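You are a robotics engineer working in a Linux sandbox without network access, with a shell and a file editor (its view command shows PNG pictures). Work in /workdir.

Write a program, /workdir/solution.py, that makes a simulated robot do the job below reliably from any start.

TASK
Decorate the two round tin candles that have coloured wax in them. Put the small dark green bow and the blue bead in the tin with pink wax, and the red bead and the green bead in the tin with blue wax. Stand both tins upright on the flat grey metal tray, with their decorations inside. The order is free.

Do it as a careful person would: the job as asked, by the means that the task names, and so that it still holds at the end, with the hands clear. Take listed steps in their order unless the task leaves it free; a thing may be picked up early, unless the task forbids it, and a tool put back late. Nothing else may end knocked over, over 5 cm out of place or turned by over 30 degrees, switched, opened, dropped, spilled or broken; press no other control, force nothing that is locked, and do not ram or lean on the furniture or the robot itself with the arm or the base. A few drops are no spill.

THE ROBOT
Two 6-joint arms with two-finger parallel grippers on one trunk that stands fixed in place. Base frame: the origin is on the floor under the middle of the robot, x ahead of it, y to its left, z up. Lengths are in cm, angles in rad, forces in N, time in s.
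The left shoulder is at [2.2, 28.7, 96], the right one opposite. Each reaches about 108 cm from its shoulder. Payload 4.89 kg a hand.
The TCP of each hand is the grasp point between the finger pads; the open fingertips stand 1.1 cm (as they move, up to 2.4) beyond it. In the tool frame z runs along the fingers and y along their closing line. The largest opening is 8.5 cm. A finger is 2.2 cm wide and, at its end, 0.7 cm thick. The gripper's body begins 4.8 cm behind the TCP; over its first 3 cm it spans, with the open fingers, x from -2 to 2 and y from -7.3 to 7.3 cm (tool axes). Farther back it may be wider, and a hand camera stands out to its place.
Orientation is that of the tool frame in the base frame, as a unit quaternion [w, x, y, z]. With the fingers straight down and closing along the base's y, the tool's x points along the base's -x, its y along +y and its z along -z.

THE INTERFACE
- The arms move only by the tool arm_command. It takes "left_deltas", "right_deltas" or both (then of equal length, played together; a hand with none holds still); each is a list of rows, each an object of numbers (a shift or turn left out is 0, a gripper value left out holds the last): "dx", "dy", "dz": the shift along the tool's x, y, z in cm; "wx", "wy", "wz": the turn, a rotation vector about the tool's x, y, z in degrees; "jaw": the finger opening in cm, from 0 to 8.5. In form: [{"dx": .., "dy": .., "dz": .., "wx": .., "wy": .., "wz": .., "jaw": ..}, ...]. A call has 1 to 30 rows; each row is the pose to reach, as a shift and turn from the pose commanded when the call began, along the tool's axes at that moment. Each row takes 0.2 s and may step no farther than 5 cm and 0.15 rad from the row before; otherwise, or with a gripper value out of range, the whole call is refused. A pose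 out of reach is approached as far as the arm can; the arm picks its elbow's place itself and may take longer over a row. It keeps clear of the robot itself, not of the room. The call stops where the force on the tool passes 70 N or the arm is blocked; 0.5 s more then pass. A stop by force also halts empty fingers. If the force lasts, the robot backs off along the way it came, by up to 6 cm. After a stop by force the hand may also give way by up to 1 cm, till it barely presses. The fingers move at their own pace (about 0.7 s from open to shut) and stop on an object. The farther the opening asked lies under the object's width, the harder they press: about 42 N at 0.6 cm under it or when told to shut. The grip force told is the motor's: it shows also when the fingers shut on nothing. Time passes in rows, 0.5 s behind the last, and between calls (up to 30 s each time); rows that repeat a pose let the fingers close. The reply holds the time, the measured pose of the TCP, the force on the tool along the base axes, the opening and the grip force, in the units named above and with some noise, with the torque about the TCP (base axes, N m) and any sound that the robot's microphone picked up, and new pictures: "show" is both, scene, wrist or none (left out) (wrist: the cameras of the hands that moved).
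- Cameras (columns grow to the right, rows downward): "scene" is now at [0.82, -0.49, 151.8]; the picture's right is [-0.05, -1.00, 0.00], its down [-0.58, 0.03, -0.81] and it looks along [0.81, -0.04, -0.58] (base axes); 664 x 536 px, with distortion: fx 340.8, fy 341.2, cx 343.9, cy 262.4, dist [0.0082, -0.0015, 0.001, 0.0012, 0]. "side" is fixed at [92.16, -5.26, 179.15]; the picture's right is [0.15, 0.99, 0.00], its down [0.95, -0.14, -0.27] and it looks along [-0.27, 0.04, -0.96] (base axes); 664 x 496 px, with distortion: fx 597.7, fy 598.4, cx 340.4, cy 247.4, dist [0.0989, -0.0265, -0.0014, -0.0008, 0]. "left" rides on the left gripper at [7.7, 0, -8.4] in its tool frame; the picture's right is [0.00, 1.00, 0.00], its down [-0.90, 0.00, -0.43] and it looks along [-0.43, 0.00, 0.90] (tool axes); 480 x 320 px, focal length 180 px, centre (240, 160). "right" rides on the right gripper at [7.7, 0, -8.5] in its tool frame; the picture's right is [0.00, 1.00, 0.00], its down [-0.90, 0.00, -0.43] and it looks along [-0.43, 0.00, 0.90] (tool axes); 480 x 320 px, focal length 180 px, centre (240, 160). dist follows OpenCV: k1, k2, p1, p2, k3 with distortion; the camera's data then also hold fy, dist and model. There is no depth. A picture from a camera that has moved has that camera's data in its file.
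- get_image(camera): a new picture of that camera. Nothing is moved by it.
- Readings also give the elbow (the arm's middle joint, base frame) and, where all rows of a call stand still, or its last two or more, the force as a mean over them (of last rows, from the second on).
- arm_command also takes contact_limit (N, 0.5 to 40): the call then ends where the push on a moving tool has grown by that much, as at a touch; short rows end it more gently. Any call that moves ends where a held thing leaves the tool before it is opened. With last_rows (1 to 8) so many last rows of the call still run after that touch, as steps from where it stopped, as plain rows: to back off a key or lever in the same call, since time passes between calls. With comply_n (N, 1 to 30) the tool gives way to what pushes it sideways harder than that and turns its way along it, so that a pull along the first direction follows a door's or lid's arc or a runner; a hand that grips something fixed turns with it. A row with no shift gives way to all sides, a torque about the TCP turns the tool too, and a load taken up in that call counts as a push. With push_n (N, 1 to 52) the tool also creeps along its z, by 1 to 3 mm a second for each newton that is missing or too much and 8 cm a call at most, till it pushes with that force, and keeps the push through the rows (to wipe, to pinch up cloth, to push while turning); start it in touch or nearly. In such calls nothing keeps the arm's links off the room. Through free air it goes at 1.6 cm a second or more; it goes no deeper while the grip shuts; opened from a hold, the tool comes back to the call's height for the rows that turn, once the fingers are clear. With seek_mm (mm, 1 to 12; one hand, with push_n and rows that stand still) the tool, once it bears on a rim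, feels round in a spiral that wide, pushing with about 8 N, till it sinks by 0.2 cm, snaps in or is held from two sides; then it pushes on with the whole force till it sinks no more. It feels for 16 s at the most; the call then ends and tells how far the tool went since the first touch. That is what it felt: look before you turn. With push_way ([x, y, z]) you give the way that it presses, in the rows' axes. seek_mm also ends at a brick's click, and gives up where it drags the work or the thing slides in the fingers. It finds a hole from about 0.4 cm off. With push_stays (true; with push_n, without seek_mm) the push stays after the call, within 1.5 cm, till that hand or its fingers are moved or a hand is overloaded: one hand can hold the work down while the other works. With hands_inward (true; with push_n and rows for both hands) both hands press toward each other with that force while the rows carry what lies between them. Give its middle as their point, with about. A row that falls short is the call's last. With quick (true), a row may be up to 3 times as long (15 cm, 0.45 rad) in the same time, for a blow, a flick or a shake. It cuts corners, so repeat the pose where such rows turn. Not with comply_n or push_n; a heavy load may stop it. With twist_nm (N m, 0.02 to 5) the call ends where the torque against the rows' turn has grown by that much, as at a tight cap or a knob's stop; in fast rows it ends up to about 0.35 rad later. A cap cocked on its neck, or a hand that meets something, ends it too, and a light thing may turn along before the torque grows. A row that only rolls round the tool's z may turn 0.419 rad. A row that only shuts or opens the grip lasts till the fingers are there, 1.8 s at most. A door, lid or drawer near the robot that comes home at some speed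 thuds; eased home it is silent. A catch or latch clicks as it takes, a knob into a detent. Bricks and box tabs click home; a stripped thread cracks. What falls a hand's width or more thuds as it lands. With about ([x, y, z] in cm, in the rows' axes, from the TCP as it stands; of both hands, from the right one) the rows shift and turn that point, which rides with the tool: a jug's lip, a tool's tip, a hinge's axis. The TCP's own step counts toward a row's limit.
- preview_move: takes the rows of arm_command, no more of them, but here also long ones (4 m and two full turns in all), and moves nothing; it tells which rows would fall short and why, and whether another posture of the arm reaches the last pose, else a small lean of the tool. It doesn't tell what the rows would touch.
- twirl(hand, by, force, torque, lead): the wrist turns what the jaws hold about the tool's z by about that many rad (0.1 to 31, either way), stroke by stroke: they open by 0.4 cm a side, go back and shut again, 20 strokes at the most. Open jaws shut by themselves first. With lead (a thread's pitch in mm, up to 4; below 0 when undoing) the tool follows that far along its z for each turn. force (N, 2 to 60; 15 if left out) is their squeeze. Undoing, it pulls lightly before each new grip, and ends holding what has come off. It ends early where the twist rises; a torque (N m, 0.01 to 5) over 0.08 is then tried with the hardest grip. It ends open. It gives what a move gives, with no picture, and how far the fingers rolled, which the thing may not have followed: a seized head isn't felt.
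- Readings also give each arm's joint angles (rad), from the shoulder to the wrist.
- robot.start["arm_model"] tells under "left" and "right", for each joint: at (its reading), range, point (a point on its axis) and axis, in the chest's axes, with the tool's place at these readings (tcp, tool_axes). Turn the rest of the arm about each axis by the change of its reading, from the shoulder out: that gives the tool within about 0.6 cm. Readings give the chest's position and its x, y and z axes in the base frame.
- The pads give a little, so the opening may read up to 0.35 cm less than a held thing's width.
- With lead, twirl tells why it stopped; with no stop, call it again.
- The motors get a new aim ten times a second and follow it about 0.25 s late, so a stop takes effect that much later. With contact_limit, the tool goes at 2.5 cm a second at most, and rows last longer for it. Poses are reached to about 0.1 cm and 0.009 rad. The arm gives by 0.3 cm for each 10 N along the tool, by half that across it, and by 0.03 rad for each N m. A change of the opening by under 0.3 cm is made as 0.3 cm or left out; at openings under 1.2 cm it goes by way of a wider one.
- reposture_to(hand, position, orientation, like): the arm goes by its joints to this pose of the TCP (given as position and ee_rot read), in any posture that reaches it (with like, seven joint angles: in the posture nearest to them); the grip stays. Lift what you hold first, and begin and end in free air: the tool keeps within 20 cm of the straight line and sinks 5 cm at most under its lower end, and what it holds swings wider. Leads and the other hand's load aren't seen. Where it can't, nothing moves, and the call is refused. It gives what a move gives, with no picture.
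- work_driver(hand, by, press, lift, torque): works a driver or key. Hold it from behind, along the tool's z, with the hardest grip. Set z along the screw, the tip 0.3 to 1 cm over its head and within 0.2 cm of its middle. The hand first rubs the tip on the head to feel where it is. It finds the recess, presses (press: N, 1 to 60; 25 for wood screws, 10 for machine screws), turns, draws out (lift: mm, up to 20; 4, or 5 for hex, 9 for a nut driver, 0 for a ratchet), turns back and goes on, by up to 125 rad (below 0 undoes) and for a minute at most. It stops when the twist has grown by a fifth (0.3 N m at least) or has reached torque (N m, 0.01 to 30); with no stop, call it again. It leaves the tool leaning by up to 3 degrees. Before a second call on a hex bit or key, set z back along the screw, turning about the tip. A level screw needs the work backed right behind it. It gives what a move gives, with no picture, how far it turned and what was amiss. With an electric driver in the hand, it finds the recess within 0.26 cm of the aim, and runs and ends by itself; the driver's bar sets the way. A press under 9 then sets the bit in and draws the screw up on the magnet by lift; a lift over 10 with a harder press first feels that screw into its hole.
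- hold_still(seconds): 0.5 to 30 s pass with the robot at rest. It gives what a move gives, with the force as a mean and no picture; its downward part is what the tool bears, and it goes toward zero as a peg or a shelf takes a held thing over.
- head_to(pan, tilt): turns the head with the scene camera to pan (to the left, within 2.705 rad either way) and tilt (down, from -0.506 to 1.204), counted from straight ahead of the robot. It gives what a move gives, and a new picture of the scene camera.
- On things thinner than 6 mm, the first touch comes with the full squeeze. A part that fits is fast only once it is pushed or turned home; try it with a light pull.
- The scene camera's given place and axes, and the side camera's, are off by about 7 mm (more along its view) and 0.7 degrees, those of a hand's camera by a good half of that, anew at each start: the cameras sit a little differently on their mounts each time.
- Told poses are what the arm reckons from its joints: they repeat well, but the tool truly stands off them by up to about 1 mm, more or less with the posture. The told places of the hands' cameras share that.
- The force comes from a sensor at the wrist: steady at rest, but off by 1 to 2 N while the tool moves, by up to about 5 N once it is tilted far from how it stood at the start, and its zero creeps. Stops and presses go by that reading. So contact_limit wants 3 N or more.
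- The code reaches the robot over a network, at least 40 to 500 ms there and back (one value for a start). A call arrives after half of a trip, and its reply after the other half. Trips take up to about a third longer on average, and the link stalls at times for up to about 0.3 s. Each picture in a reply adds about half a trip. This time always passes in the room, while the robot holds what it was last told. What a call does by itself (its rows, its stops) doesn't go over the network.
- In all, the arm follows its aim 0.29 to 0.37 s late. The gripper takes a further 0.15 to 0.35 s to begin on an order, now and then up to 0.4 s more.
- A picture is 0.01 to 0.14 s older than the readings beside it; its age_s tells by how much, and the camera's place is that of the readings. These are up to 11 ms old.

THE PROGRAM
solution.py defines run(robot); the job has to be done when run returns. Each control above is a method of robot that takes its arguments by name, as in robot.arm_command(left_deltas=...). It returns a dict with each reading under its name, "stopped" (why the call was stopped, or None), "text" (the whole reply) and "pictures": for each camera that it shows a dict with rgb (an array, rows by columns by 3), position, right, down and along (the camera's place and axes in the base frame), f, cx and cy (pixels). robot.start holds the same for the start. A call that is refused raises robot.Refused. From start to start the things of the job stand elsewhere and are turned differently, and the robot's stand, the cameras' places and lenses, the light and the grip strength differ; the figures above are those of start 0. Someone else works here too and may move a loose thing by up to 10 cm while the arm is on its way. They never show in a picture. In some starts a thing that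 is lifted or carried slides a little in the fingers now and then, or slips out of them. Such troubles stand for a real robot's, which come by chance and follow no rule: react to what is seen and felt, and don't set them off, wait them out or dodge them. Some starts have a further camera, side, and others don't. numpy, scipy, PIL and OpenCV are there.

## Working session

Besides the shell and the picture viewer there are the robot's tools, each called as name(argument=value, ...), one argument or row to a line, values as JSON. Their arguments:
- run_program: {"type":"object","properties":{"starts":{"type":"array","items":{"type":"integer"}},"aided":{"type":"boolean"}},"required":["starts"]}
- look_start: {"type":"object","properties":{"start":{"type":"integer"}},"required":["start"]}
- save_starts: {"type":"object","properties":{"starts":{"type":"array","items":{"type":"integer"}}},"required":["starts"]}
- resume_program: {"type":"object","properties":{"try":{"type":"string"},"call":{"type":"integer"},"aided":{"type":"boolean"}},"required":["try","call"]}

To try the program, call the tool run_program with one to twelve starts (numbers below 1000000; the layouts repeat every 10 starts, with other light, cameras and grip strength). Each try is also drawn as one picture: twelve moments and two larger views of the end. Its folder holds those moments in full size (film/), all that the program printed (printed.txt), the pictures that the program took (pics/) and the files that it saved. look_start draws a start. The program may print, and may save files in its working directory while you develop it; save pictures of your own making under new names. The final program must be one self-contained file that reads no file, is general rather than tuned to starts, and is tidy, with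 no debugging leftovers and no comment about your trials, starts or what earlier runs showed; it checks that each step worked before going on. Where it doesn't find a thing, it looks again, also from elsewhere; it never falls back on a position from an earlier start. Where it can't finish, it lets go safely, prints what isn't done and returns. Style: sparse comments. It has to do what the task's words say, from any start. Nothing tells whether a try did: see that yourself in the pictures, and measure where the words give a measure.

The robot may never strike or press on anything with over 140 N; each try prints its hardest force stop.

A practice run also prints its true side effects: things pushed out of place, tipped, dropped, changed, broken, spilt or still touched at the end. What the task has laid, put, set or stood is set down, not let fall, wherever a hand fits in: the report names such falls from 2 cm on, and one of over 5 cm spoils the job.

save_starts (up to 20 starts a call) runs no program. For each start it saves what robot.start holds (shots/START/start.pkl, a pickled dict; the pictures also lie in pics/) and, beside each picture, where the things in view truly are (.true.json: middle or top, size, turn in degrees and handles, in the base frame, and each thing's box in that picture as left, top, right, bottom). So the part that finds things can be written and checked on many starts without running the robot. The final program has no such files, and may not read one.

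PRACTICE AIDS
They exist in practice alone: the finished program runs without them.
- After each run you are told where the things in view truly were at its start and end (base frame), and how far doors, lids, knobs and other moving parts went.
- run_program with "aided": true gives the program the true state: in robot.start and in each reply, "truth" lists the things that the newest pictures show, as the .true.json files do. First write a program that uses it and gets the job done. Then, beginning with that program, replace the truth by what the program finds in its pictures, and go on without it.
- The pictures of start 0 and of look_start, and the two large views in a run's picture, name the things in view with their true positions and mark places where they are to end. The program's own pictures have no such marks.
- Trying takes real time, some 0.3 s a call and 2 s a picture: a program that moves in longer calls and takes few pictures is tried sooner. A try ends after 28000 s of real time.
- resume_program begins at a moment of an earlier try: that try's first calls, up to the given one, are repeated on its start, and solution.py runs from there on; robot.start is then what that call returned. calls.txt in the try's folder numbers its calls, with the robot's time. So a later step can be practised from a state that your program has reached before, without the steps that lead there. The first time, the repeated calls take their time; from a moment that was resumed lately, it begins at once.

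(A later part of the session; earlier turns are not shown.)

View /workdir/v/a.png

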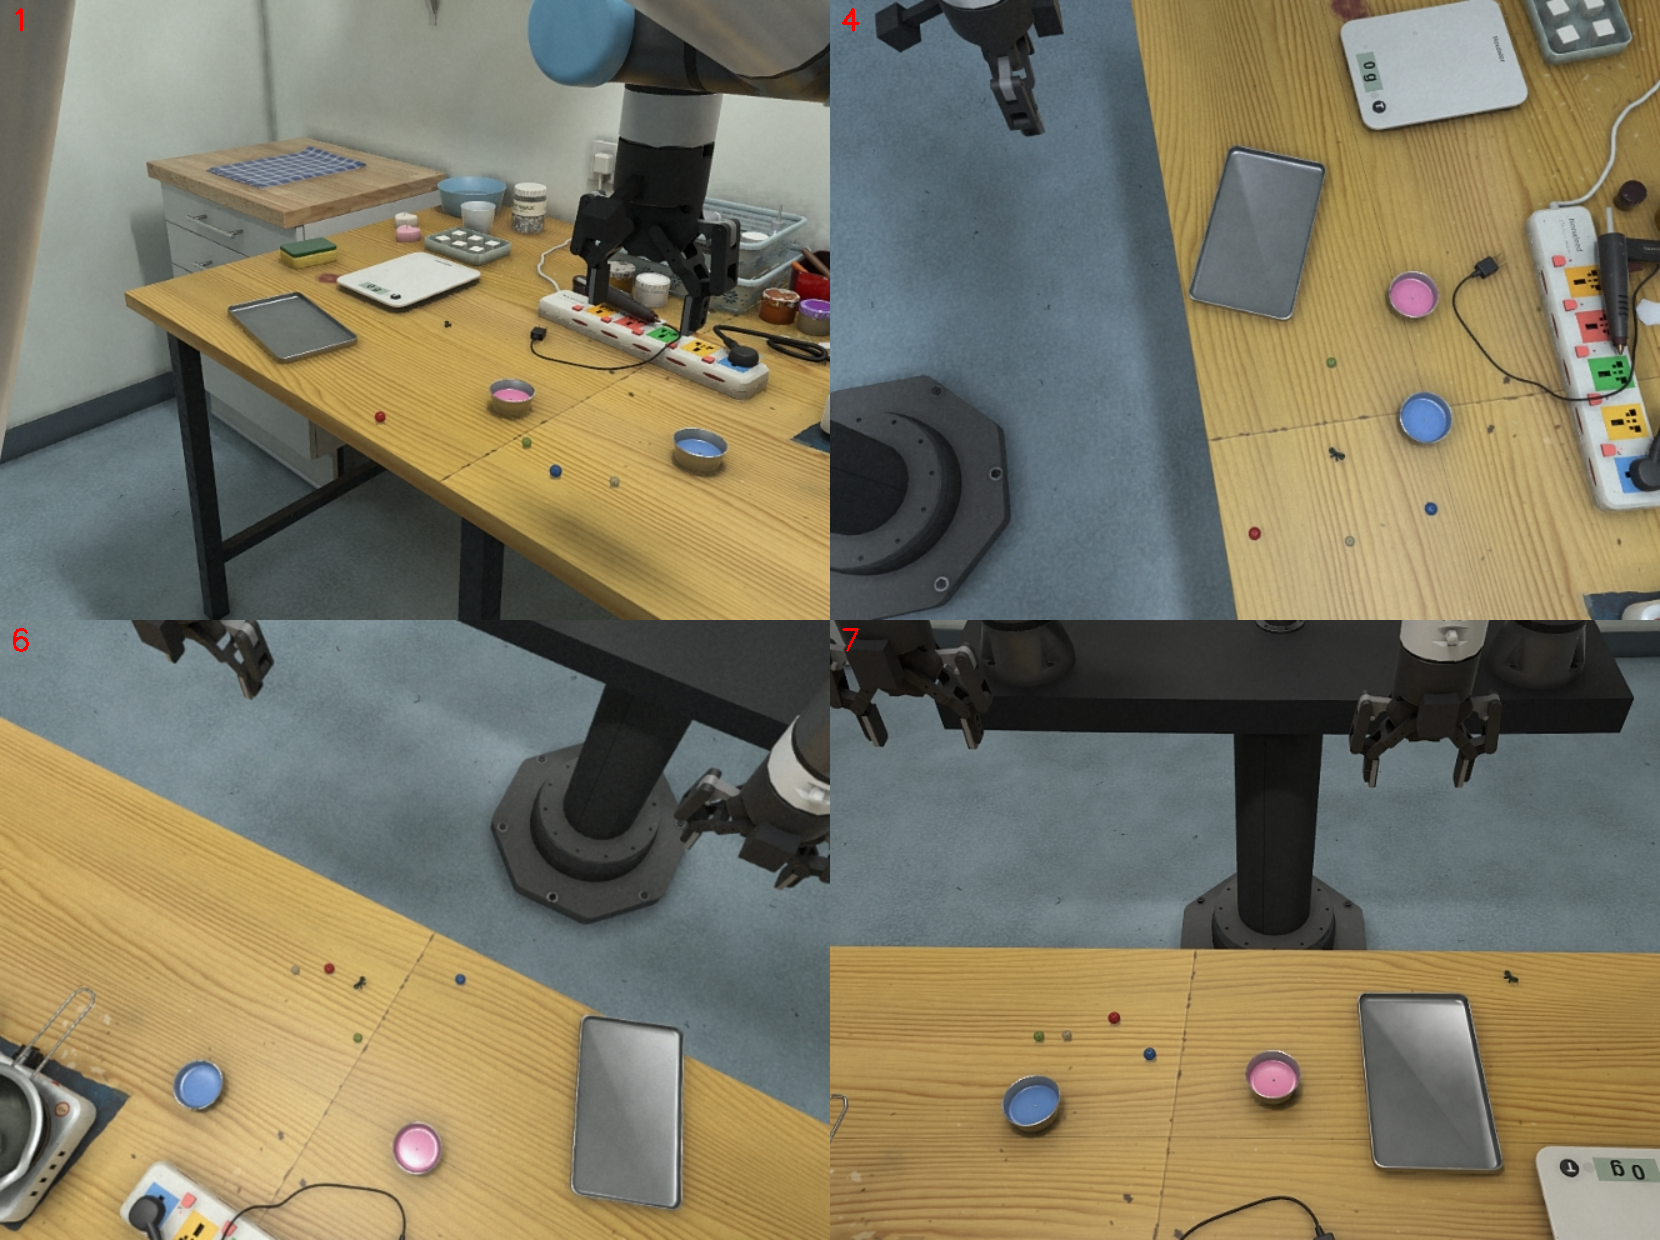

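View /workdir/v/b.png

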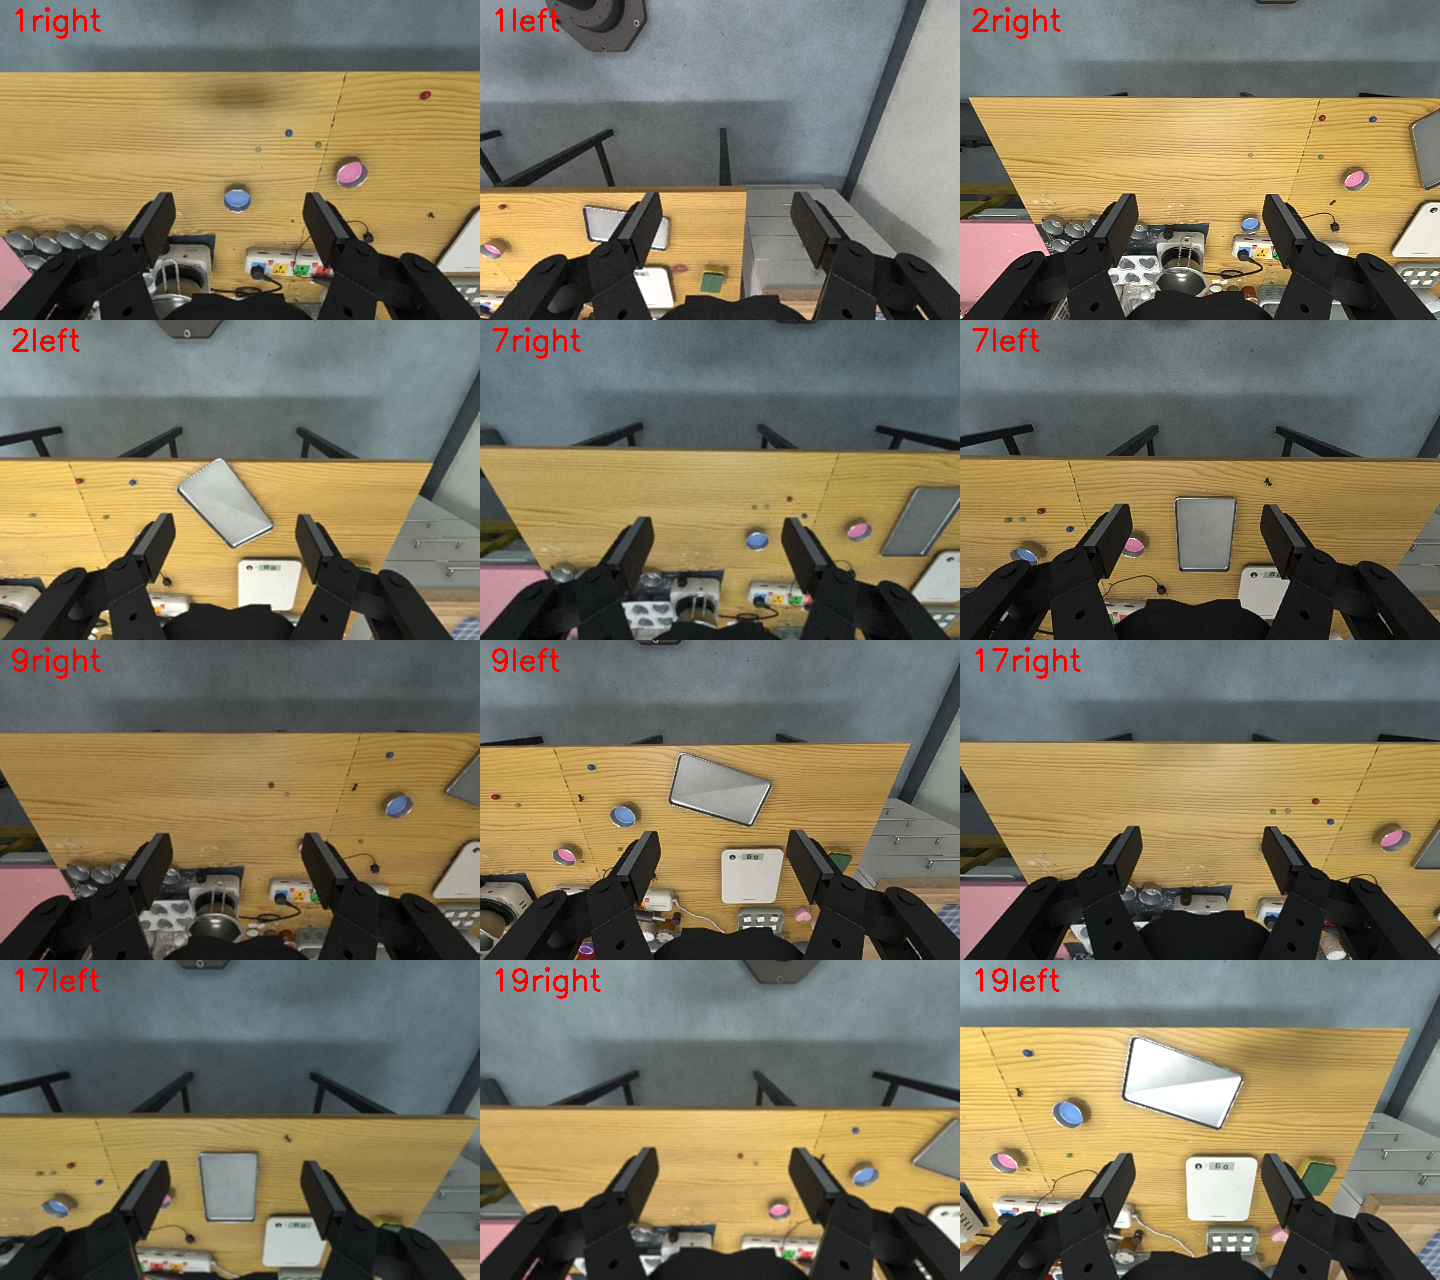

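```bash
cd /workdir; python3 -c "
import pickle,numpy as np
np.set_printoptions(precision=2,suppress=True)
for s in [0,1,5]:
  st=pickle.load(open(f'shots/{s}/start.pkl','rb'))
  for h in ['left','right']:
    m=st['arm_model'][h]
    P=np.array(m['point']);A=np.array(m['axis']);n=A[1]
    Q=P-P[0]; lat=Q@n; inpl=Q-np.outer(lat,n)
    print(h,P[0],lat,np.linalg.norm(np.diff(inpl,axis=0),axis=1),np.linalg.norm(np.array(m['tcp'])-P[6]))
for s in range(20):
  st=pickle.load(open(f'shots/{s}/start.pkl','rb'))
  from scipy.spatial.transform import Rotation as Ro
  o=[]
  for h in ['left','right']:
    p=st['pictures'][h];q=st[h+'_ee_rot'];R=Ro.from_quat(q[1:]+q[:1]).as_matrix()
    o+=[R.T@(p['position']-st[h+'_position']),R.T@p['along'],p['f'],p.get('dist')]
  print(s,*o)
"

```

```text
left [ 6. 42.  0.] [  0.   -13.8  -13.8   -0.71  -0.69 -13.4  -13.39] [ 0.    0.   42.5  39.2   0.   14.15] 14.200007042251775
right [  6. -42.   0.] [ 0.  13.8 13.8  0.7  0.7 13.4 13.4] [ 0.    0.   42.5  39.2   0.   14.14] 14.20003521122395
left [ 6. 42.  0.] [  0.   -13.8  -13.8   -0.71  -0.7  -13.4  -13.41] [ 0.    0.   42.5  39.2   0.   14.14] 14.200014084500058
right [  6. -42.   0.] [ 0.   13.8  13.8   0.7   0.71 13.41 13.41] [ 0.    0.   42.5  39.2   0.   14.14] 14.20003521122395
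left [ 6. 42.  0.] [  0.   -13.8  -13.8   -0.7   -0.71 -13.4  -13.41] [ 0.01  0.   42.5  39.21  0.01 14.15] 14.200007042251775
right [  6. -42.   0.] [ 0.   13.8  13.8   0.7   0.7  13.4  13.41] [ 0.    0.   42.5  39.2   0.   14.14] 14.210007037295936
0 [ 7.47  0.06 -8.46] [-0.43  0.    0.9 ] 180.5 None [ 7.65  0.1  -8.41] [-0.43  0.    0.9 ] 180.5 None
1 [ 7.46  0.05 -8.46] [-0.43 -0.    0.9 ] 180.5 None [ 7.66  0.1  -8.41] [-0.43  0.    0.9 ] 180.5 None
2 [ 7.44  0.05 -8.47] [-0.43 -0.    0.9 ] 180.5 None [ 7.64  0.12 -8.4 ] [-0.43  0.    0.9 ] 180.5 None
3 [ 7.45  0.02 -8.48] [-0.43 -0.    0.9 ] 180.5 None [ 7.63  0.08 -8.42] [-0.43  0.    0.9 ] 180.5 None
4 [ 7.45  0.06 -8.48] [-0.43 -0.    0.9 ] 180.5 None [ 7.65  0.09 -8.45] [-0.43 -0.    0.9 ] 180.5 None
5 [ 7.43  0.04 -8.45] [-0.43 -0.    0.9 ] 180.5 None [ 7.65  0.15 -8.43] [-0.43 -0.    0.9 ] 180.5 None
6 [ 7.46  0.03 -8.46] [-0.43  0.    0.9 ] 180.5 None [ 7.63  0.11 -8.44] [-0.43  0.    0.9 ] 180.5 None
7 [ 7.53  0.03 -8.43] [-0.43 -0.    0.9 ] 180.5 None [ 7.64  0.12 -8.46] [-0.43  0.    0.9 ] 180.5 None
8 [ 7.44  0.05 -8.46] [-0.43 -0.    0.9 ] 180.5 None [ 7.62  0.14 -8.42] [-0.43 -0.    0.9 ] 180.5 None
9 [ 7.47  0.02 -8.47] [-0.43 -0.    0.9 ] 180.5 None [ 7.66  0.12 -8.4 ] [-0.43 -0.    0.9 ] 180.5 None
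10 [ 7.45  0.07 -8.46] [-0.43 -0.    0.9 ] 180.5 None [ 7.66  0.1  -8.39] [-0.43 -0.    0.9 ] 180.5 None
11 [ 7.47  0.05 -8.47] [-0.43 -0.    0.9 ] 180.5 None [ 7.65  0.1  -8.42] [-0.43 -0.    0.9 ] 180.5 None
12 [ 7.43  0.04 -8.48] [-0.43 -0.    0.9 ] 180.5 None [ 7.65  0.1  -8.41] [-0.43  0.    0.9 ] 180.5 None
13 [ 7.46  0.03 -8.46] [-0.43 -0.    0.9 ] 180.5 None [ 7.62  0.1  -8.43] [-0.43 -0.    0.9 ] 180.5 None
14 [ 7.48  0.02 -8.48] [-0.43 -0.    0.9 ] 180.5 None [ 7.63  0.13 -8.43] [-0.43 -0.    0.9 ] 180.5 None
15 [ 7.46  0.05 -8.45] [-0.43 -0.    0.9 ] 180.5 None [ 7.65  0.11 -8.43] [-0.43 -0.    0.9 ] 180.5 None
16 [ 7.48  0.04 -8.47] [-0.43 -0.    0.9 ] 180.5 None [ 7.65  0.12 -8.41] [-0.43  0.    0.9 ] 180.5 None
17 [ 7.48  0.03 -8.49] [-0.43  0.    0.9 ] 180.5 None [ 7.64  0.11 -8.41] [-0.43  0.    0.9 ] 180.5 None
18 [ 7.47  0.03 -8.46] [-0.43 -0.    0.9 ] 180.5 None [ 7.67  0.08 -8.39] [-0.43 -0.    0.9 ] 180.5 None
19 [ 7.43  0.05 -8.48] [-0.43  0.    0.9 ] 180.5 None [ 7.63  0.1  -8.43] [-0.43 -0.    0.9 ] 180.5 None
```

```bash
cd /workdir; cat > explib.py <<'E'
import numpy as np, pickle, cv2
from scipy.spatial.transform import Rotation as Rot
BASE={'left':np.array([6.,42.,96.]),'right':np.array([6.,-42.,96.])}
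DOWN=np.diag([-1.,1.,-1.])
def orient(yaw=0.,tilt=0.,way=0.):
    ax=np.array([np.sin(way),-np.cos(way),0])
    return Rot.from_rotvec(ax*tilt).as_matrix()@Rot.from_rotvec([0,0,yaw]).as_matrix()@DOWN
def stretch(h,p,R):
    w=np.asarray(p)-24.2*R[:,2]-BASE[h]
    s=1 if h=='left' else -1
    a=np.arctan2(w[1],w[0])+s*np.arcsin(13.4/np.hypot(w[0],w[1]))
    u=np.array([np.cos(a),np.sin(a),0]);n=np.array([-u[1],u[0],0])
    e=np.cross(R[:,2],n);e/=np.linalg.norm(e)
    w=w-10*e
    return np.hypot(w@u,w[2]),a
class X:
    def __init__(s,robot):
        s.r=robot;s.last=robot.start;s.log=[]
    def pose(s,h):
        q=s.last[h+'_ee_rot'];return np.array(s.last[h+'_position']),Rot.from_quat(list(q[1:])+[q[0]]).as_matrix()
    def rows(s,h,p,R,jaw,step):
        p0,R0=s.pose(h)
        if R is None:R=R0
        d=R0.T@(np.array(p)-p0);w=Rot.from_matrix(R0.T@R).as_rotvec()
        n=int(max(1,np.ceil(np.linalg.norm(d)/step),np.ceil(np.linalg.norm(w)/0.14)))
        out=[]
        for i in range(1,n+1):
            r=dict(zip(['dx','dy','dz','wx','wy','wz'],map(float,np.r_[d,np.degrees(w)]*i/n)))
            if jaw is not None:r['jaw']=jaw
            out.append(r)
        return out
    def go(s,h,p,R=None,jaw=None,step=4,hold=1,**k):
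        while True:
            rows=s.rows(h,p,R,jaw,step)
            if len(rows)+hold<=30:break
            s.last=s.r.arm_command(**{h+'_deltas':rows[:20]})
        s.last=s.r.arm_command(**{h+'_deltas':rows+[rows[-1]]*hold},**k)
        return s.last
    def keep(s,h,tag):
        r=s.last
        s.log.append(dict(tag=tag,hand=h,pic=r['pictures'][h],pose=s.pose(h),width=r[h+'_width'],truth=r.get('truth')))
    def save(s):
        pickle.dump(s.log,open('log.pkl','wb'))
E
cat explib.py > solution.py; cat >> solution.py <<'E'
def run(robot):
    x=X(robot)
    print(robot.start['truth'] if not isinstance(robot.start['truth'],list) else robot.start['truth'][:2])
    x.go('left',[55,42,98],orient())
    h='right'
    x.go(h,[70,-45,85],orient())
    for jaw in [8.5,7.5,6.5,5.6,4,3,2,1.2,0]:
        x.go(h,[70,-45,78.2],orient(),jaw=jaw,hold=5)
        r=x.go(h,[70,-45,75.6],orient(),step=0.1,contact_limit=3,hold=0)
        print(jaw,r['right_position'],r['right_width'],r['right_ft_force'],r['stopped'],r['t'])
        r=robot.hold_still(seconds=0.5);x.last=r
        print('   ',r['right_position'],r['right_ft_force'])
    print(r['text'])
    x.go(h,[70,-45,85],orient(),jaw=8.5)
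    T={}
    for t in robot.start['truth']:
        if 'size' in t: T[t['name']+(str(t['centre'][1]) if 'tin' in t['name'] else '')]=t
    for n,t in T.items():
        c=np.array(t['centre'])
        if 'tray' in n: continue
        for tilt in np.radians([0,5,10,15,20,25]):
            d,a=stretch(h,c+[0,0,7],orient());R=orient(a,tilt,a)
            if stretch(h,c+[0,0,7],R)[0]<80:break
        r=x.go(h,c+[0,0,7],R,show='wrist');x.keep(h,n)
        print(n,np.degrees(tilt),stretch(h,c+[0,0,7],R),r['right_position'],r['right_joint angles'],r['stopped'])
    print(r['text'])
    x.save()
E
```

```text
(no output)
```

run_program(
  starts=[0],
  aided=true,
)

```text
start 0: the program ran to its end; ended at 86 s after 37 calls; force stops 0; side effects: none; picture: runs/002_start0/film.png
truly, at the start (base frame, cm): green resin bow middle [66.3, -9.6, 75.2], turned 121.0 degrees; candle tin middle [90.2, 1.7, 76.3], turned 45.0 degrees; blue glass bead middle [73.8, -14.9, 75.7], turned 53.0 degrees; cooling tray middle [73.5, 31.2, 75.6], turned -63.0 degrees; red glass bead middle [71.2, 5.5, 75.7], turned 115.0 degrees; candle tin middle [82.3, -33.3, 76.3], turned 172.0 degrees; green glass bead middle [85.4, -22.4, 75.6], turned -16.0 degrees; cream glass bead middle [78.0, -25.0, 75.5], turned -90.0 degrees
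truly, at the end (base frame, cm): green resin bow middle [66.3, -9.6, 75.2], turned 121.0 degrees; candle tin middle [90.2, 1.7, 76.3], turned 45.0 degrees; blue glass bead middle [73.8, -14.9, 75.7], turned 53.0 degrees; cooling tray middle [73.5, 31.2, 75.6], turned -63.0 degrees; red glass bead middle [71.2, 5.5, 75.7], turned 115.0 degrees; candle tin middle [82.3, -33.3, 76.3], turned 172.0 degrees; green glass bead middle [85.4, -22.4, 75.6], turned -16.0 degrees; cream glass bead middle [78.0, -25.0, 75.5], turned -90.0 degrees; hot plate plug middle [111.2, -23.0, 79.1], turned -95.0 degrees; glue gun cord middle [107.6, -7.7, 76.3]; power strip middle [110.4, -9.2, 76.5], turned -95.0 degrees; steel melting pot middle [106.9, -42.1, 85.0], turned -97.0 degrees; glue gun plug middle [101.3, 3.3, 75.7], turned -70.0 degrees; hot plate middle [111.0, -43.4, 78.5], turned -91.0 degrees; candle tin middle [102.5, -56.2, 76.3], turned -90.0 degrees; candle tin middle [100.9, -62.8, 76.3], turned -90.0 degrees
truly, parts that move: hot plate dial turns from 0 (shut) to 243 (open) degrees: 0 at the start, 0 to 0 on the way, 0 at the end; orange socket button slides from 0 (shut) to 3 (open) mm: -0 at the start, -0 to -0 on the way, -0 at the end; green socket button slides from 0 (shut) to 3 (open) mm: -0 at the start, -0 to -0 on the way, -0 at the end; yellow socket button slides from 0 (shut) to 3 (open) mm: -0 at the start, -0 to -0 on the way, -0 at the end; kitchen scale tare button slides from 0 (shut) to 2 (open) mm: -0 at the start, -0 to -0 on the way, -0 at the end; blue socket button slides from 0 (shut) to 3 (open) mm: -0 at the start, -0 to -0 on the way, -0 at the end
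per_force: 0.1
left_joint angles: [-0.278, 0.035, 0.0, 1.967, 2.002, 1.573, -0.279]
left_elbow: [7.59, 41.7, 138.49]
right_position: [69.91, -45.0, 77.26]
right_ee_rot: [0.002, -0.002, 1.0, 0.0]
right_ft_force: [-0.2, 0.7, 0.8]
right_mean force: [-0.24, 0.52, 0.34]
right_torque: [-0.1, -0.02, 0.0]
right_width: 0.0
right_gripper_force: 30.3
right_joint angles: [-0.258, 0.646, 0.0, 1.738, 2.388, 1.569, -0.262]
right_elbow: [30.89, -47.9, 129.89]
chest position: [-0.01, -0.01, 96.0]
chest axes: [[1.0, 0.0, 0.0], [0.0, 1.0, 0.0], [0.0, 0.0, 1.0]]
head pan, tilt: [-0.052, 0.623]
green resin bow 0.0 (np.float64(58.06782140817827), np.float64(0.29602464794066197)) [66.46, -9.54, 82.08] [0.295, 0.656, 0.0, 1.55, 2.199, 1.571, 0.007] None
candle tin1.7 14.999999999999998 (np.float64(78.40912916322627), np.float64(0.3370060295259949)) [90.12, 1.72, 83.39] [0.339, 1.19, 0.0, 0.576, 2.032, 1.573, -0.002] None
blue glass bead 0.0 (np.float64(62.72953462378838), np.float64(0.19568301938639443)) [73.87, -14.92, 82.67] [0.194, 0.733, 0.0, 1.395, 2.133, 1.566, -0.005] None
red glass bead 0.0 (np.float64(70.3960183370812), np.float64(0.46272954559574087)) [71.18, 5.53, 82.6] [0.464, 0.909, 0.0, 1.061, 1.967, 1.574, 0.005] None
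candle tin-33.3 0.0 (np.float64(66.61639916853295), np.float64(-0.061856460272208064)) [82.45, -33.33, 83.24] [-0.063, 0.813, 0.0, 1.225, 2.035, 1.567, -0.003] None
green glass bead 0.0 (np.float64(71.4985138435993), np.float64(0.07742347745988376)) [85.41, -22.39, 82.58] [0.079, 0.935, 0.0, 1.014, 1.951, 1.573, 0.003] None
cream glass bead 0.0 (np.float64(63.66167910479965), np.float64(0.04972860988483779)) [77.98, -25.02, 82.57] [0.049, 0.754, 0.0, 1.356, 2.114, 1.571, 0.0] None
t: 85.7
left_position: [54.94, 42.0, 97.93]
left_ee_rot: [0.0, 0.001, 1.0, 0.001]
left_ft_force: [-0.5, 0.1, 0.0]
left_torque: [-0.02, -0.06, 0.0]
left_width: 8.51
left_gripper_force: 0.0
left_joint angles: [-0.278, 0.035, 0.0, 1.967, 2.002, 1.573, -0.279]
left_elbow: [7.59, 41.7, 138.49]
right_position: [77.98, -25.02, 82.57]
right_ee_rot: [0.001, -0.024, 1.0, 0.0]
right_ft_force: [-0.3, 0.4, 0.1]
right_torque: [-0.06, -0.04, 0.0]
right_width: 8.51
right_gripper_force: 0.0
right_joint angles: [0.049, 0.754, 0.0, 1.356, 2.114, 1.571, 0.0]
right_elbow: [35.0, -39.89, 127.0]
right joints allow a turn about the tool's z of: [2.967, -2.967]
chest position: [-0.01, -0.01, 96.0]
chest axes: [[1.0, -0.0001, 0.0], [0.0001, 1.0, 0.0], [0.0, 0.0, 1.0]]
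head pan, tilt: [-0.052, 0.623]
```

```bash
cd /workdir; ls runs/002_start0 runs/002_start0/pics; head -22 runs/002_start0/printed.txt | cut -c1-400; head -30 runs/002_start0/calls.txt | cut -c1-200; python3 -c "
import pickle,cv2,numpy as np
L=pickle.load(open('runs/002_start0/log.pkl','rb'))
ims=[l['pic']['rgb'][...,::-1] for l in L]
ims=[cv2.resize(i[40:280,120:360],None,fx=1.7,fy=1.7,interpolation=cv2.INTER_CUBIC) for i in ims]
ims.append(ims[0]*0)
cv2.imwrite('v/a.png',np.vstack([np.hstack(ims[:4]),np.hstack(ims[4:])]))
"
```

```text
runs/002_start0:
calls.txt
film
film.png
log.pkl
pics
printed.txt
solution.py

runs/002_start0/pics:
000_left.json
000_left.png
000_right.json
000_right.png
000_scene.json
000_scene.png
000_side.json
000_side.png
041_right.json
041_right.png
043_right.json
043_right.png
044_right.json
044_right.png
045_right.json
045_right.png
047_right.json
047_right.png
048_right.json
048_right.png
049_right.json
049_right.png
[{'name': 'green resin bow', 'centre': [66.3, -9.6, 75.2], 'size': [2.0, 1.2, 0.5], 'yaw': 121.0, 'tilt': 0, 'foot_top_z': [75.0, 75.5]}, {'name': 'candle tin', 'centre': [90.2, 1.7, 76.3], 'size': [5.8, 5.6, 2.6], 'yaw': 45.0, 'tilt': 0, 'foot_top_z': [75.0, 77.6]}]
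8.5 [70.03, -45.0, 75.93] 8.51 [0.0, 0.8, 0.9] stopped in row 27 (right hand): the force on the tool changed by as much as was asked; the commanded pose now lies on the row's line, as far along as the tool got 13.1
    [70.03, -44.99, 75.94] [-0.4, 1.0, 0.4]
7.5 [70.04, -45.04, 76.31] 7.52 [-0.6, -0.6, 1.4] stopped in row 22 (right hand): the force on the tool changed by as much as was asked; the commanded pose now lies on the row's line, as far along as the tool got 21.2
    [70.03, -45.04, 76.32] [-0.2, -0.4, 1.2]
6.5 [70.01, -44.98, 76.64] 6.53 [-0.2, 0.2, 1.5] stopped in row 19 (right hand): the force on the tool changed by as much as was asked; the commanded pose now lies on the row's line, as far along as the tool got 28.8
    [70.01, -44.98, 76.65] [-0.7, 0.2, 1.3]
5.6 [70.05, -44.97, 76.83] 5.63 [-0.2, 0.1, 1.4] stopped in row 15 (right hand): the force on the tool changed by as much as was asked; the commanded pose now lies on the row's line, as far along as the tool got 35.6
    [70.06, -44.97, 76.83] [-0.4, -0.1, 0.7]
4 [69.94, -45.03, 77.1] 4.03 [-0.4, 0.1, 1.1] stopped in row 13 (right hand): the force on the tool changed by as much as was asked; the commanded pose now lies on the row's line, as far along as the tool got 42.1
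    [69.94, -45.03, 77.11] [-0.4, 0.3, 0.6]
3 [70.03, -45.01, 77.19] 3.04 [-0.2, 0.8, 1.5] stopped in row 12 (right hand): the force on the tool changed by as much as was asked; the commanded pose now lies on the row's line, as far along as the tool got 48.3
    [70.04, -45.01, 77.2] [-0.3, 0.8, 1.0]
2 [69.97, -44.96, 77.27] 2.03 [-0.2, 0.1, 1.0] stopped in row 12 (right hand): the force on the tool changed by as much as was asked; the commanded pose now lies on the row's line, as far along as the tool got 54.6
    [69.97, -44.97, 77.27] [-0.5, -0.2, 0.8]
1.2 [70.06, -44.99, 77.28] 1.25 [-0.2, 0.0, 0.7] stopped in row 12 (right hand): the force on the tool changed by as much as was asked; the commanded pose now lies on the row's line, as far along as the tool got 60.9
    [70.07, -45.0, 77.28] [-0.2, 0.0, 0.7]
0 [69.91, -45.0, 77.25] 0.0 [-0.3, 0.7, 0.6] stopped in row 12 (right hand): the force on the tool changed by as much as was asked; the commanded pose now lies on the row's line, as far along as the tool got 67.0
    [69.91, -45.0, 77.26] [-0.2, 0.7, 0.8]
t: 68.1
left_position: [54.94, 42.0, 97.94]
left_ee_rot: [0.0, 0.001, 1.0, 0.001]
1 2.6 s arm_command
2 4.9 s arm_command
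3 7.1 s arm_command
4 13.1 s arm_command
5 14.2 s hold_still
6 16.2 s arm_command
7 21.2 s arm_command
8 22.4 s hold_still
9 24.4 s arm_command
10 28.8 s arm_command
11 29.9 s hold_still
12 31.9 s arm_command
13 35.6 s arm_command
14 36.8 s hold_still
15 38.8 s arm_command
16 42.1 s arm_command
17 43.3 s hold_still
18 45.2 s arm_command
19 48.3 s arm_command
20 49.5 s hold_still
21 51.4 s arm_command
22 54.6 s arm_command
23 55.7 s hold_still
24 57.8 s arm_command
25 60.9 s arm_command
26 62.0 s hold_still
27 64.0 s arm_command
28 67.0 s arm_command
29 68.1 s hold_still
30 69.5 s arm_command
```

View /workdir/v/a.png

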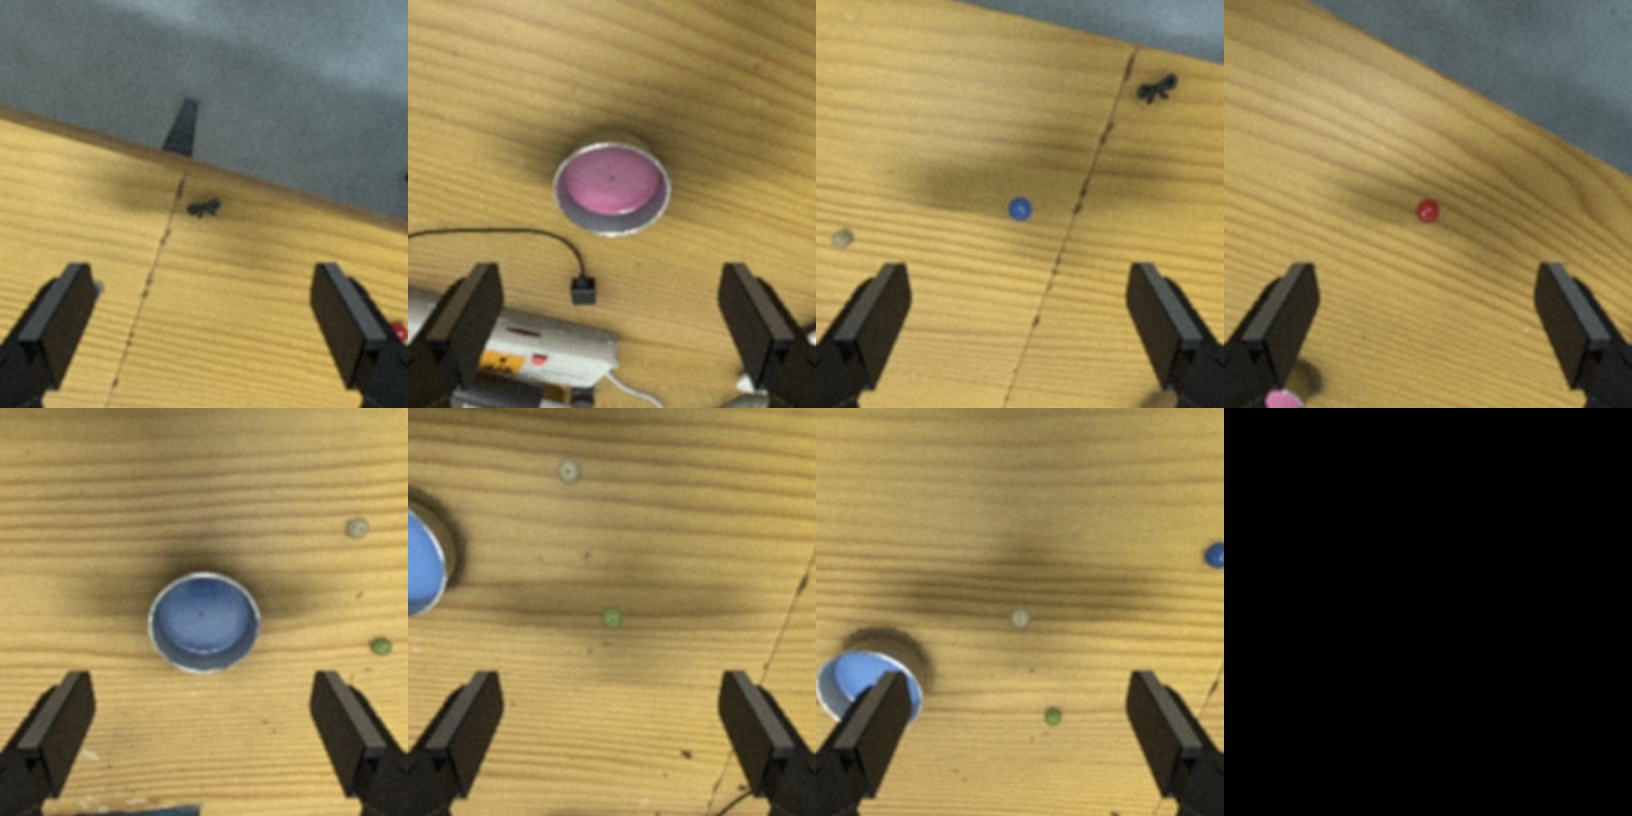

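```bash
cd /workdir; cat explib.py > solution.py; cat >> solution.py <<'E'
def tip(w): return np.interp(w,[0,1.2,2,3,4,5.6,6.5,7.5,8.5],[2.26,2.28,2.27,2.2,2.11,1.83,1.65,1.32,.94])
def proj(pic,p):
    d=np.asarray(p)-pic['position'];z=d@pic['along']
    return pic['cx']+pic['f']*(d@pic['right'])/z,pic['cy']+pic['f']*(d@pic['down'])/z
def stance(h,p,rel=0,lim=79.5,mx=30):
    for t in range(0,mx+1,2):
        _,a=stretch(h,p,orient());R=orient(a+rel,np.radians(t),a)
        _,a=stretch(h,p,R);R=orient(a+rel,np.radians(t),a)
        if stretch(h,p,R)[0]<lim:return R,t,a
    return None,99,0
PARK={'left':[55,45,97],'right':[55,-45,97]}
def run(robot):
    x=X(robot);K={};yaw={}
    def see(h,tag):
        x.keep(h,tag);pic=x.last['pictures'][h]
        for t in x.last['truth']:
            n=t['name']
            if 'centre' not in t:continue
            c=np.array(t['centre'])
            if 'bead' in n:n=n.split()[0]
            elif 'bow' in n:n='bow'
            elif 'tray' in n:n='tray'
            elif n=='candle tin' and c[1]>-45:
                old=[k for k in('pinkT','blueT') if k in K and np.linalg.norm(K[k]-c)<3]
                if old:n=old[0]
                else:
                    u,v=proj(pic,c)
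                    if not(5<u<475 and 5<v<175):continue
                    col=np.median(pic['rgb'][int(v)-3:int(v)+4,int(u)-3:int(u)+4].reshape(-1,3),0)
                    if col[2]<80:continue
                    n='pinkT' if col[0]>col[2] else 'blueT'
            else:continue
            if n in K and np.linalg.norm(K[n]-c)>0.25:print('   moved',n,K[n],c,t['tilt'],tag)
            K[n]=c;yaw[n]=np.radians(t['yaw'])
    cur=[None]
    def use(h):
        if cur[0] and cur[0]!=h:
            p,R=x.pose(cur[0]);x.go(cur[0],[p[0]-5,p[1],max(p[2],88)]);x.go(cur[0],PARK[cur[0]],orient())
        cur[0]=h
    for h in PARK:x.go(h,PARK[h],orient(),show='wrist');see(h,'park')
    for h,s in(('left',1),('right',-1)):
        use(h)
        for p in[(67,33*s,93),(84,30*s,94),(84,10*s,94),(67,11*s,93)]:
            x.go(h,p,orient(),show='wrist');see(h,'survey')
    print(K)
    def st(h,r,w):print(w,r['t'],r[h+'_position'],r[h+'_width'],r[h+'_gripper_force'],r[h+'_ft_force'],r['stopped'],r.get('sound'))
    def look(h,n):
        for _ in range(2):
            c=K[n].copy();_,a=stretch(h,c,orient())
            p=np.r_[c[:2]+2*np.array([np.cos(a),np.sin(a)]),82]
            R,t,a=stance(h,p,lim=80.5);x.go(h,p,R,jaw=8.5,show='wrist');see(h,'look '+n)
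            if np.linalg.norm(K[n]-c)<1:break
    def pick(h,n):
        for _ in range(3):
            use(h);look(h,n);c=K[n].copy()
            R,t,a=stance(h,c+[0,0,5])
            if n=='bow':
                rel=(yaw[n]-a+np.pi/2)%np.pi-np.pi/2;R,t,a=stance(h,c+[0,0,5],rel)
            w,op,sh,gap,zc={'bow':(1.2,3.2,0,.05,.25),'pinkT':(5.6,7.6,4.6,.4,1.5),'blueT':(5.6,7.6,4.6,.4,1.5)}.get(n,(1.2,3,0,.12,.6))
            z=R[:,2];low=abs(R[2,0])*1.1+abs(R[2,1])*(w/2+.7)
            zt=75+gap+low+tip(w)*-z[2]
            p=np.r_[c[:2],75+zc];p=p+z*(zt-p[2])/z[2]
            x.go(h,p+[0,0,4],R,jaw=op,hold=3,show='wrist');see(h,'hover '+n)
            if np.linalg.norm(K[n]-c)>.5:continue
            r=x.go(h,p,R,step=.4,contact_limit=4,show='wrist');see(h,'down '+n);st(h,r,'down '+n+' tilt %d'%t)
            r=x.go(h,x.pose(h)[0],R,jaw=sh,hold=5);st(h,r,'shut')
            lift=3.3
            r=x.go(h,p+[0,0,lift],R,step=1,show='wrist');see(h,'lift '+n);st(h,r,'lift')
            if r[h+'_width']>sh+.4:return p-c,R,t,a
    def carry(h,n,g,c,tag):
        off,R0,t,a0=g
        if n.endswith('T'):
            _,a=stretch(h,c+off,R0)
            for _ in range(2):
                Y=Rot.from_rotvec([0,0,a-a0]).as_matrix();R=Y@R0;_,a=stretch(h,c+Y@off,R)
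            return c+Y@off,R
        R,t,a=stance(h,c+[0,0,6]);return c+R@R0.T@off,R
    def put(h,n,g,c,z,side=0):
        p,R=carry(h,n,g,np.r_[c[:2],z],n)
        zc=x.pose(h)[0][2]
        pl=p-R[:,0]*3;pl[2]=zc
        r=x.go(h,pl,R,step=2,show='wrist');see(h,'carry '+n);st(h,r,'carry')
        if r['stopped']:
            r=x.go(h,x.pose(h)[0]+[0,0,4],show='wrist');see(h,'lost '+n);return False
        p=p+R[:,0]*side*[1,1,0]
        r=x.go(h,[p[0],p[1],zc],R,step=1,show='wrist');see(h,'over '+n)
        r=x.go(h,p+[0,0,.8],R,step=.4,contact_limit=4,hold=0);st(h,r,'lower')
        r=x.go(h,p-[0,0,1],R,step=.1,contact_limit=3,hold=0,show='wrist');st(h,r,'touch');see(h,'touch '+n)
        w=r[h+'_width'];q=x.pose(h)[0]
        x.go(h,q+[0,0,.05],R,jaw=w+(1.6 if w>3 else .7),hold=5)
        r=x.go(h,q+[0,0,4.5],R,step=1,show='wrist');see(h,'left '+n)
        look(h,n);print('PUT',n,K[n],'aim',c)
        return True
    def best(*ps):
        o=sorted((max(stance(h,np.r_[p[:2],82])[1] for p in ps),max(np.linalg.norm(p[:2]-BASE[h][:2]) for p in ps),h) for h in BASE)
        return o[0][2],o[0][0]
    def relay():
        c=[np.array([a,b,0.]) for a in range(70,84,2) for b in range(-10,11,2)]
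        return max(c,key=lambda p:min(np.linalg.norm(p[:2]-v[:2])-(9 if k=='tray' else 0) for k,v in K.items()))
    try:
      for T,ds in(('pinkT',['bow','blue']),('blueT',['red','green'])):
        for i,d in enumerate(ds):
            for _ in range(4):
                if np.linalg.norm(K[d][:2]-K[T][:2])<2.6:break
                h,t=best(K[d],K[T])
                if t>10:
                    c=relay();h,t=best(K[T],c);g=pick(h,T)
                    if g:put(h,T,g,c,76.3)
                    continue
                g=pick(h,d)
                if g:put(h,d,g,K[T].copy(),76.2+(.25 if d=='bow' else .6),side=(.8,-.8)[i])
      for T,s in(('pinkT',1),('blueT',-1)):
        for _ in range(4):
            ax=np.array([-np.sin(yaw['tray']),np.cos(yaw['tray']),0]);ax*=np.sign(ax[1]);c=K['tray']+5*s*ax
            if np.linalg.norm(K[T][:2]-c[:2])<2:break
            h,t=best(K[T],c)
            if t>22:c=relay();h,t=best(K[T],c)
            g=pick(h,T)
            if g:put(h,T,g,c,76.4)
      h=cur[0];x.go(h,K['tray']+[5,0,12],orient(),show='wrist');see(h,'end')
    finally:x.save()
E
```

```text
(no output)
```

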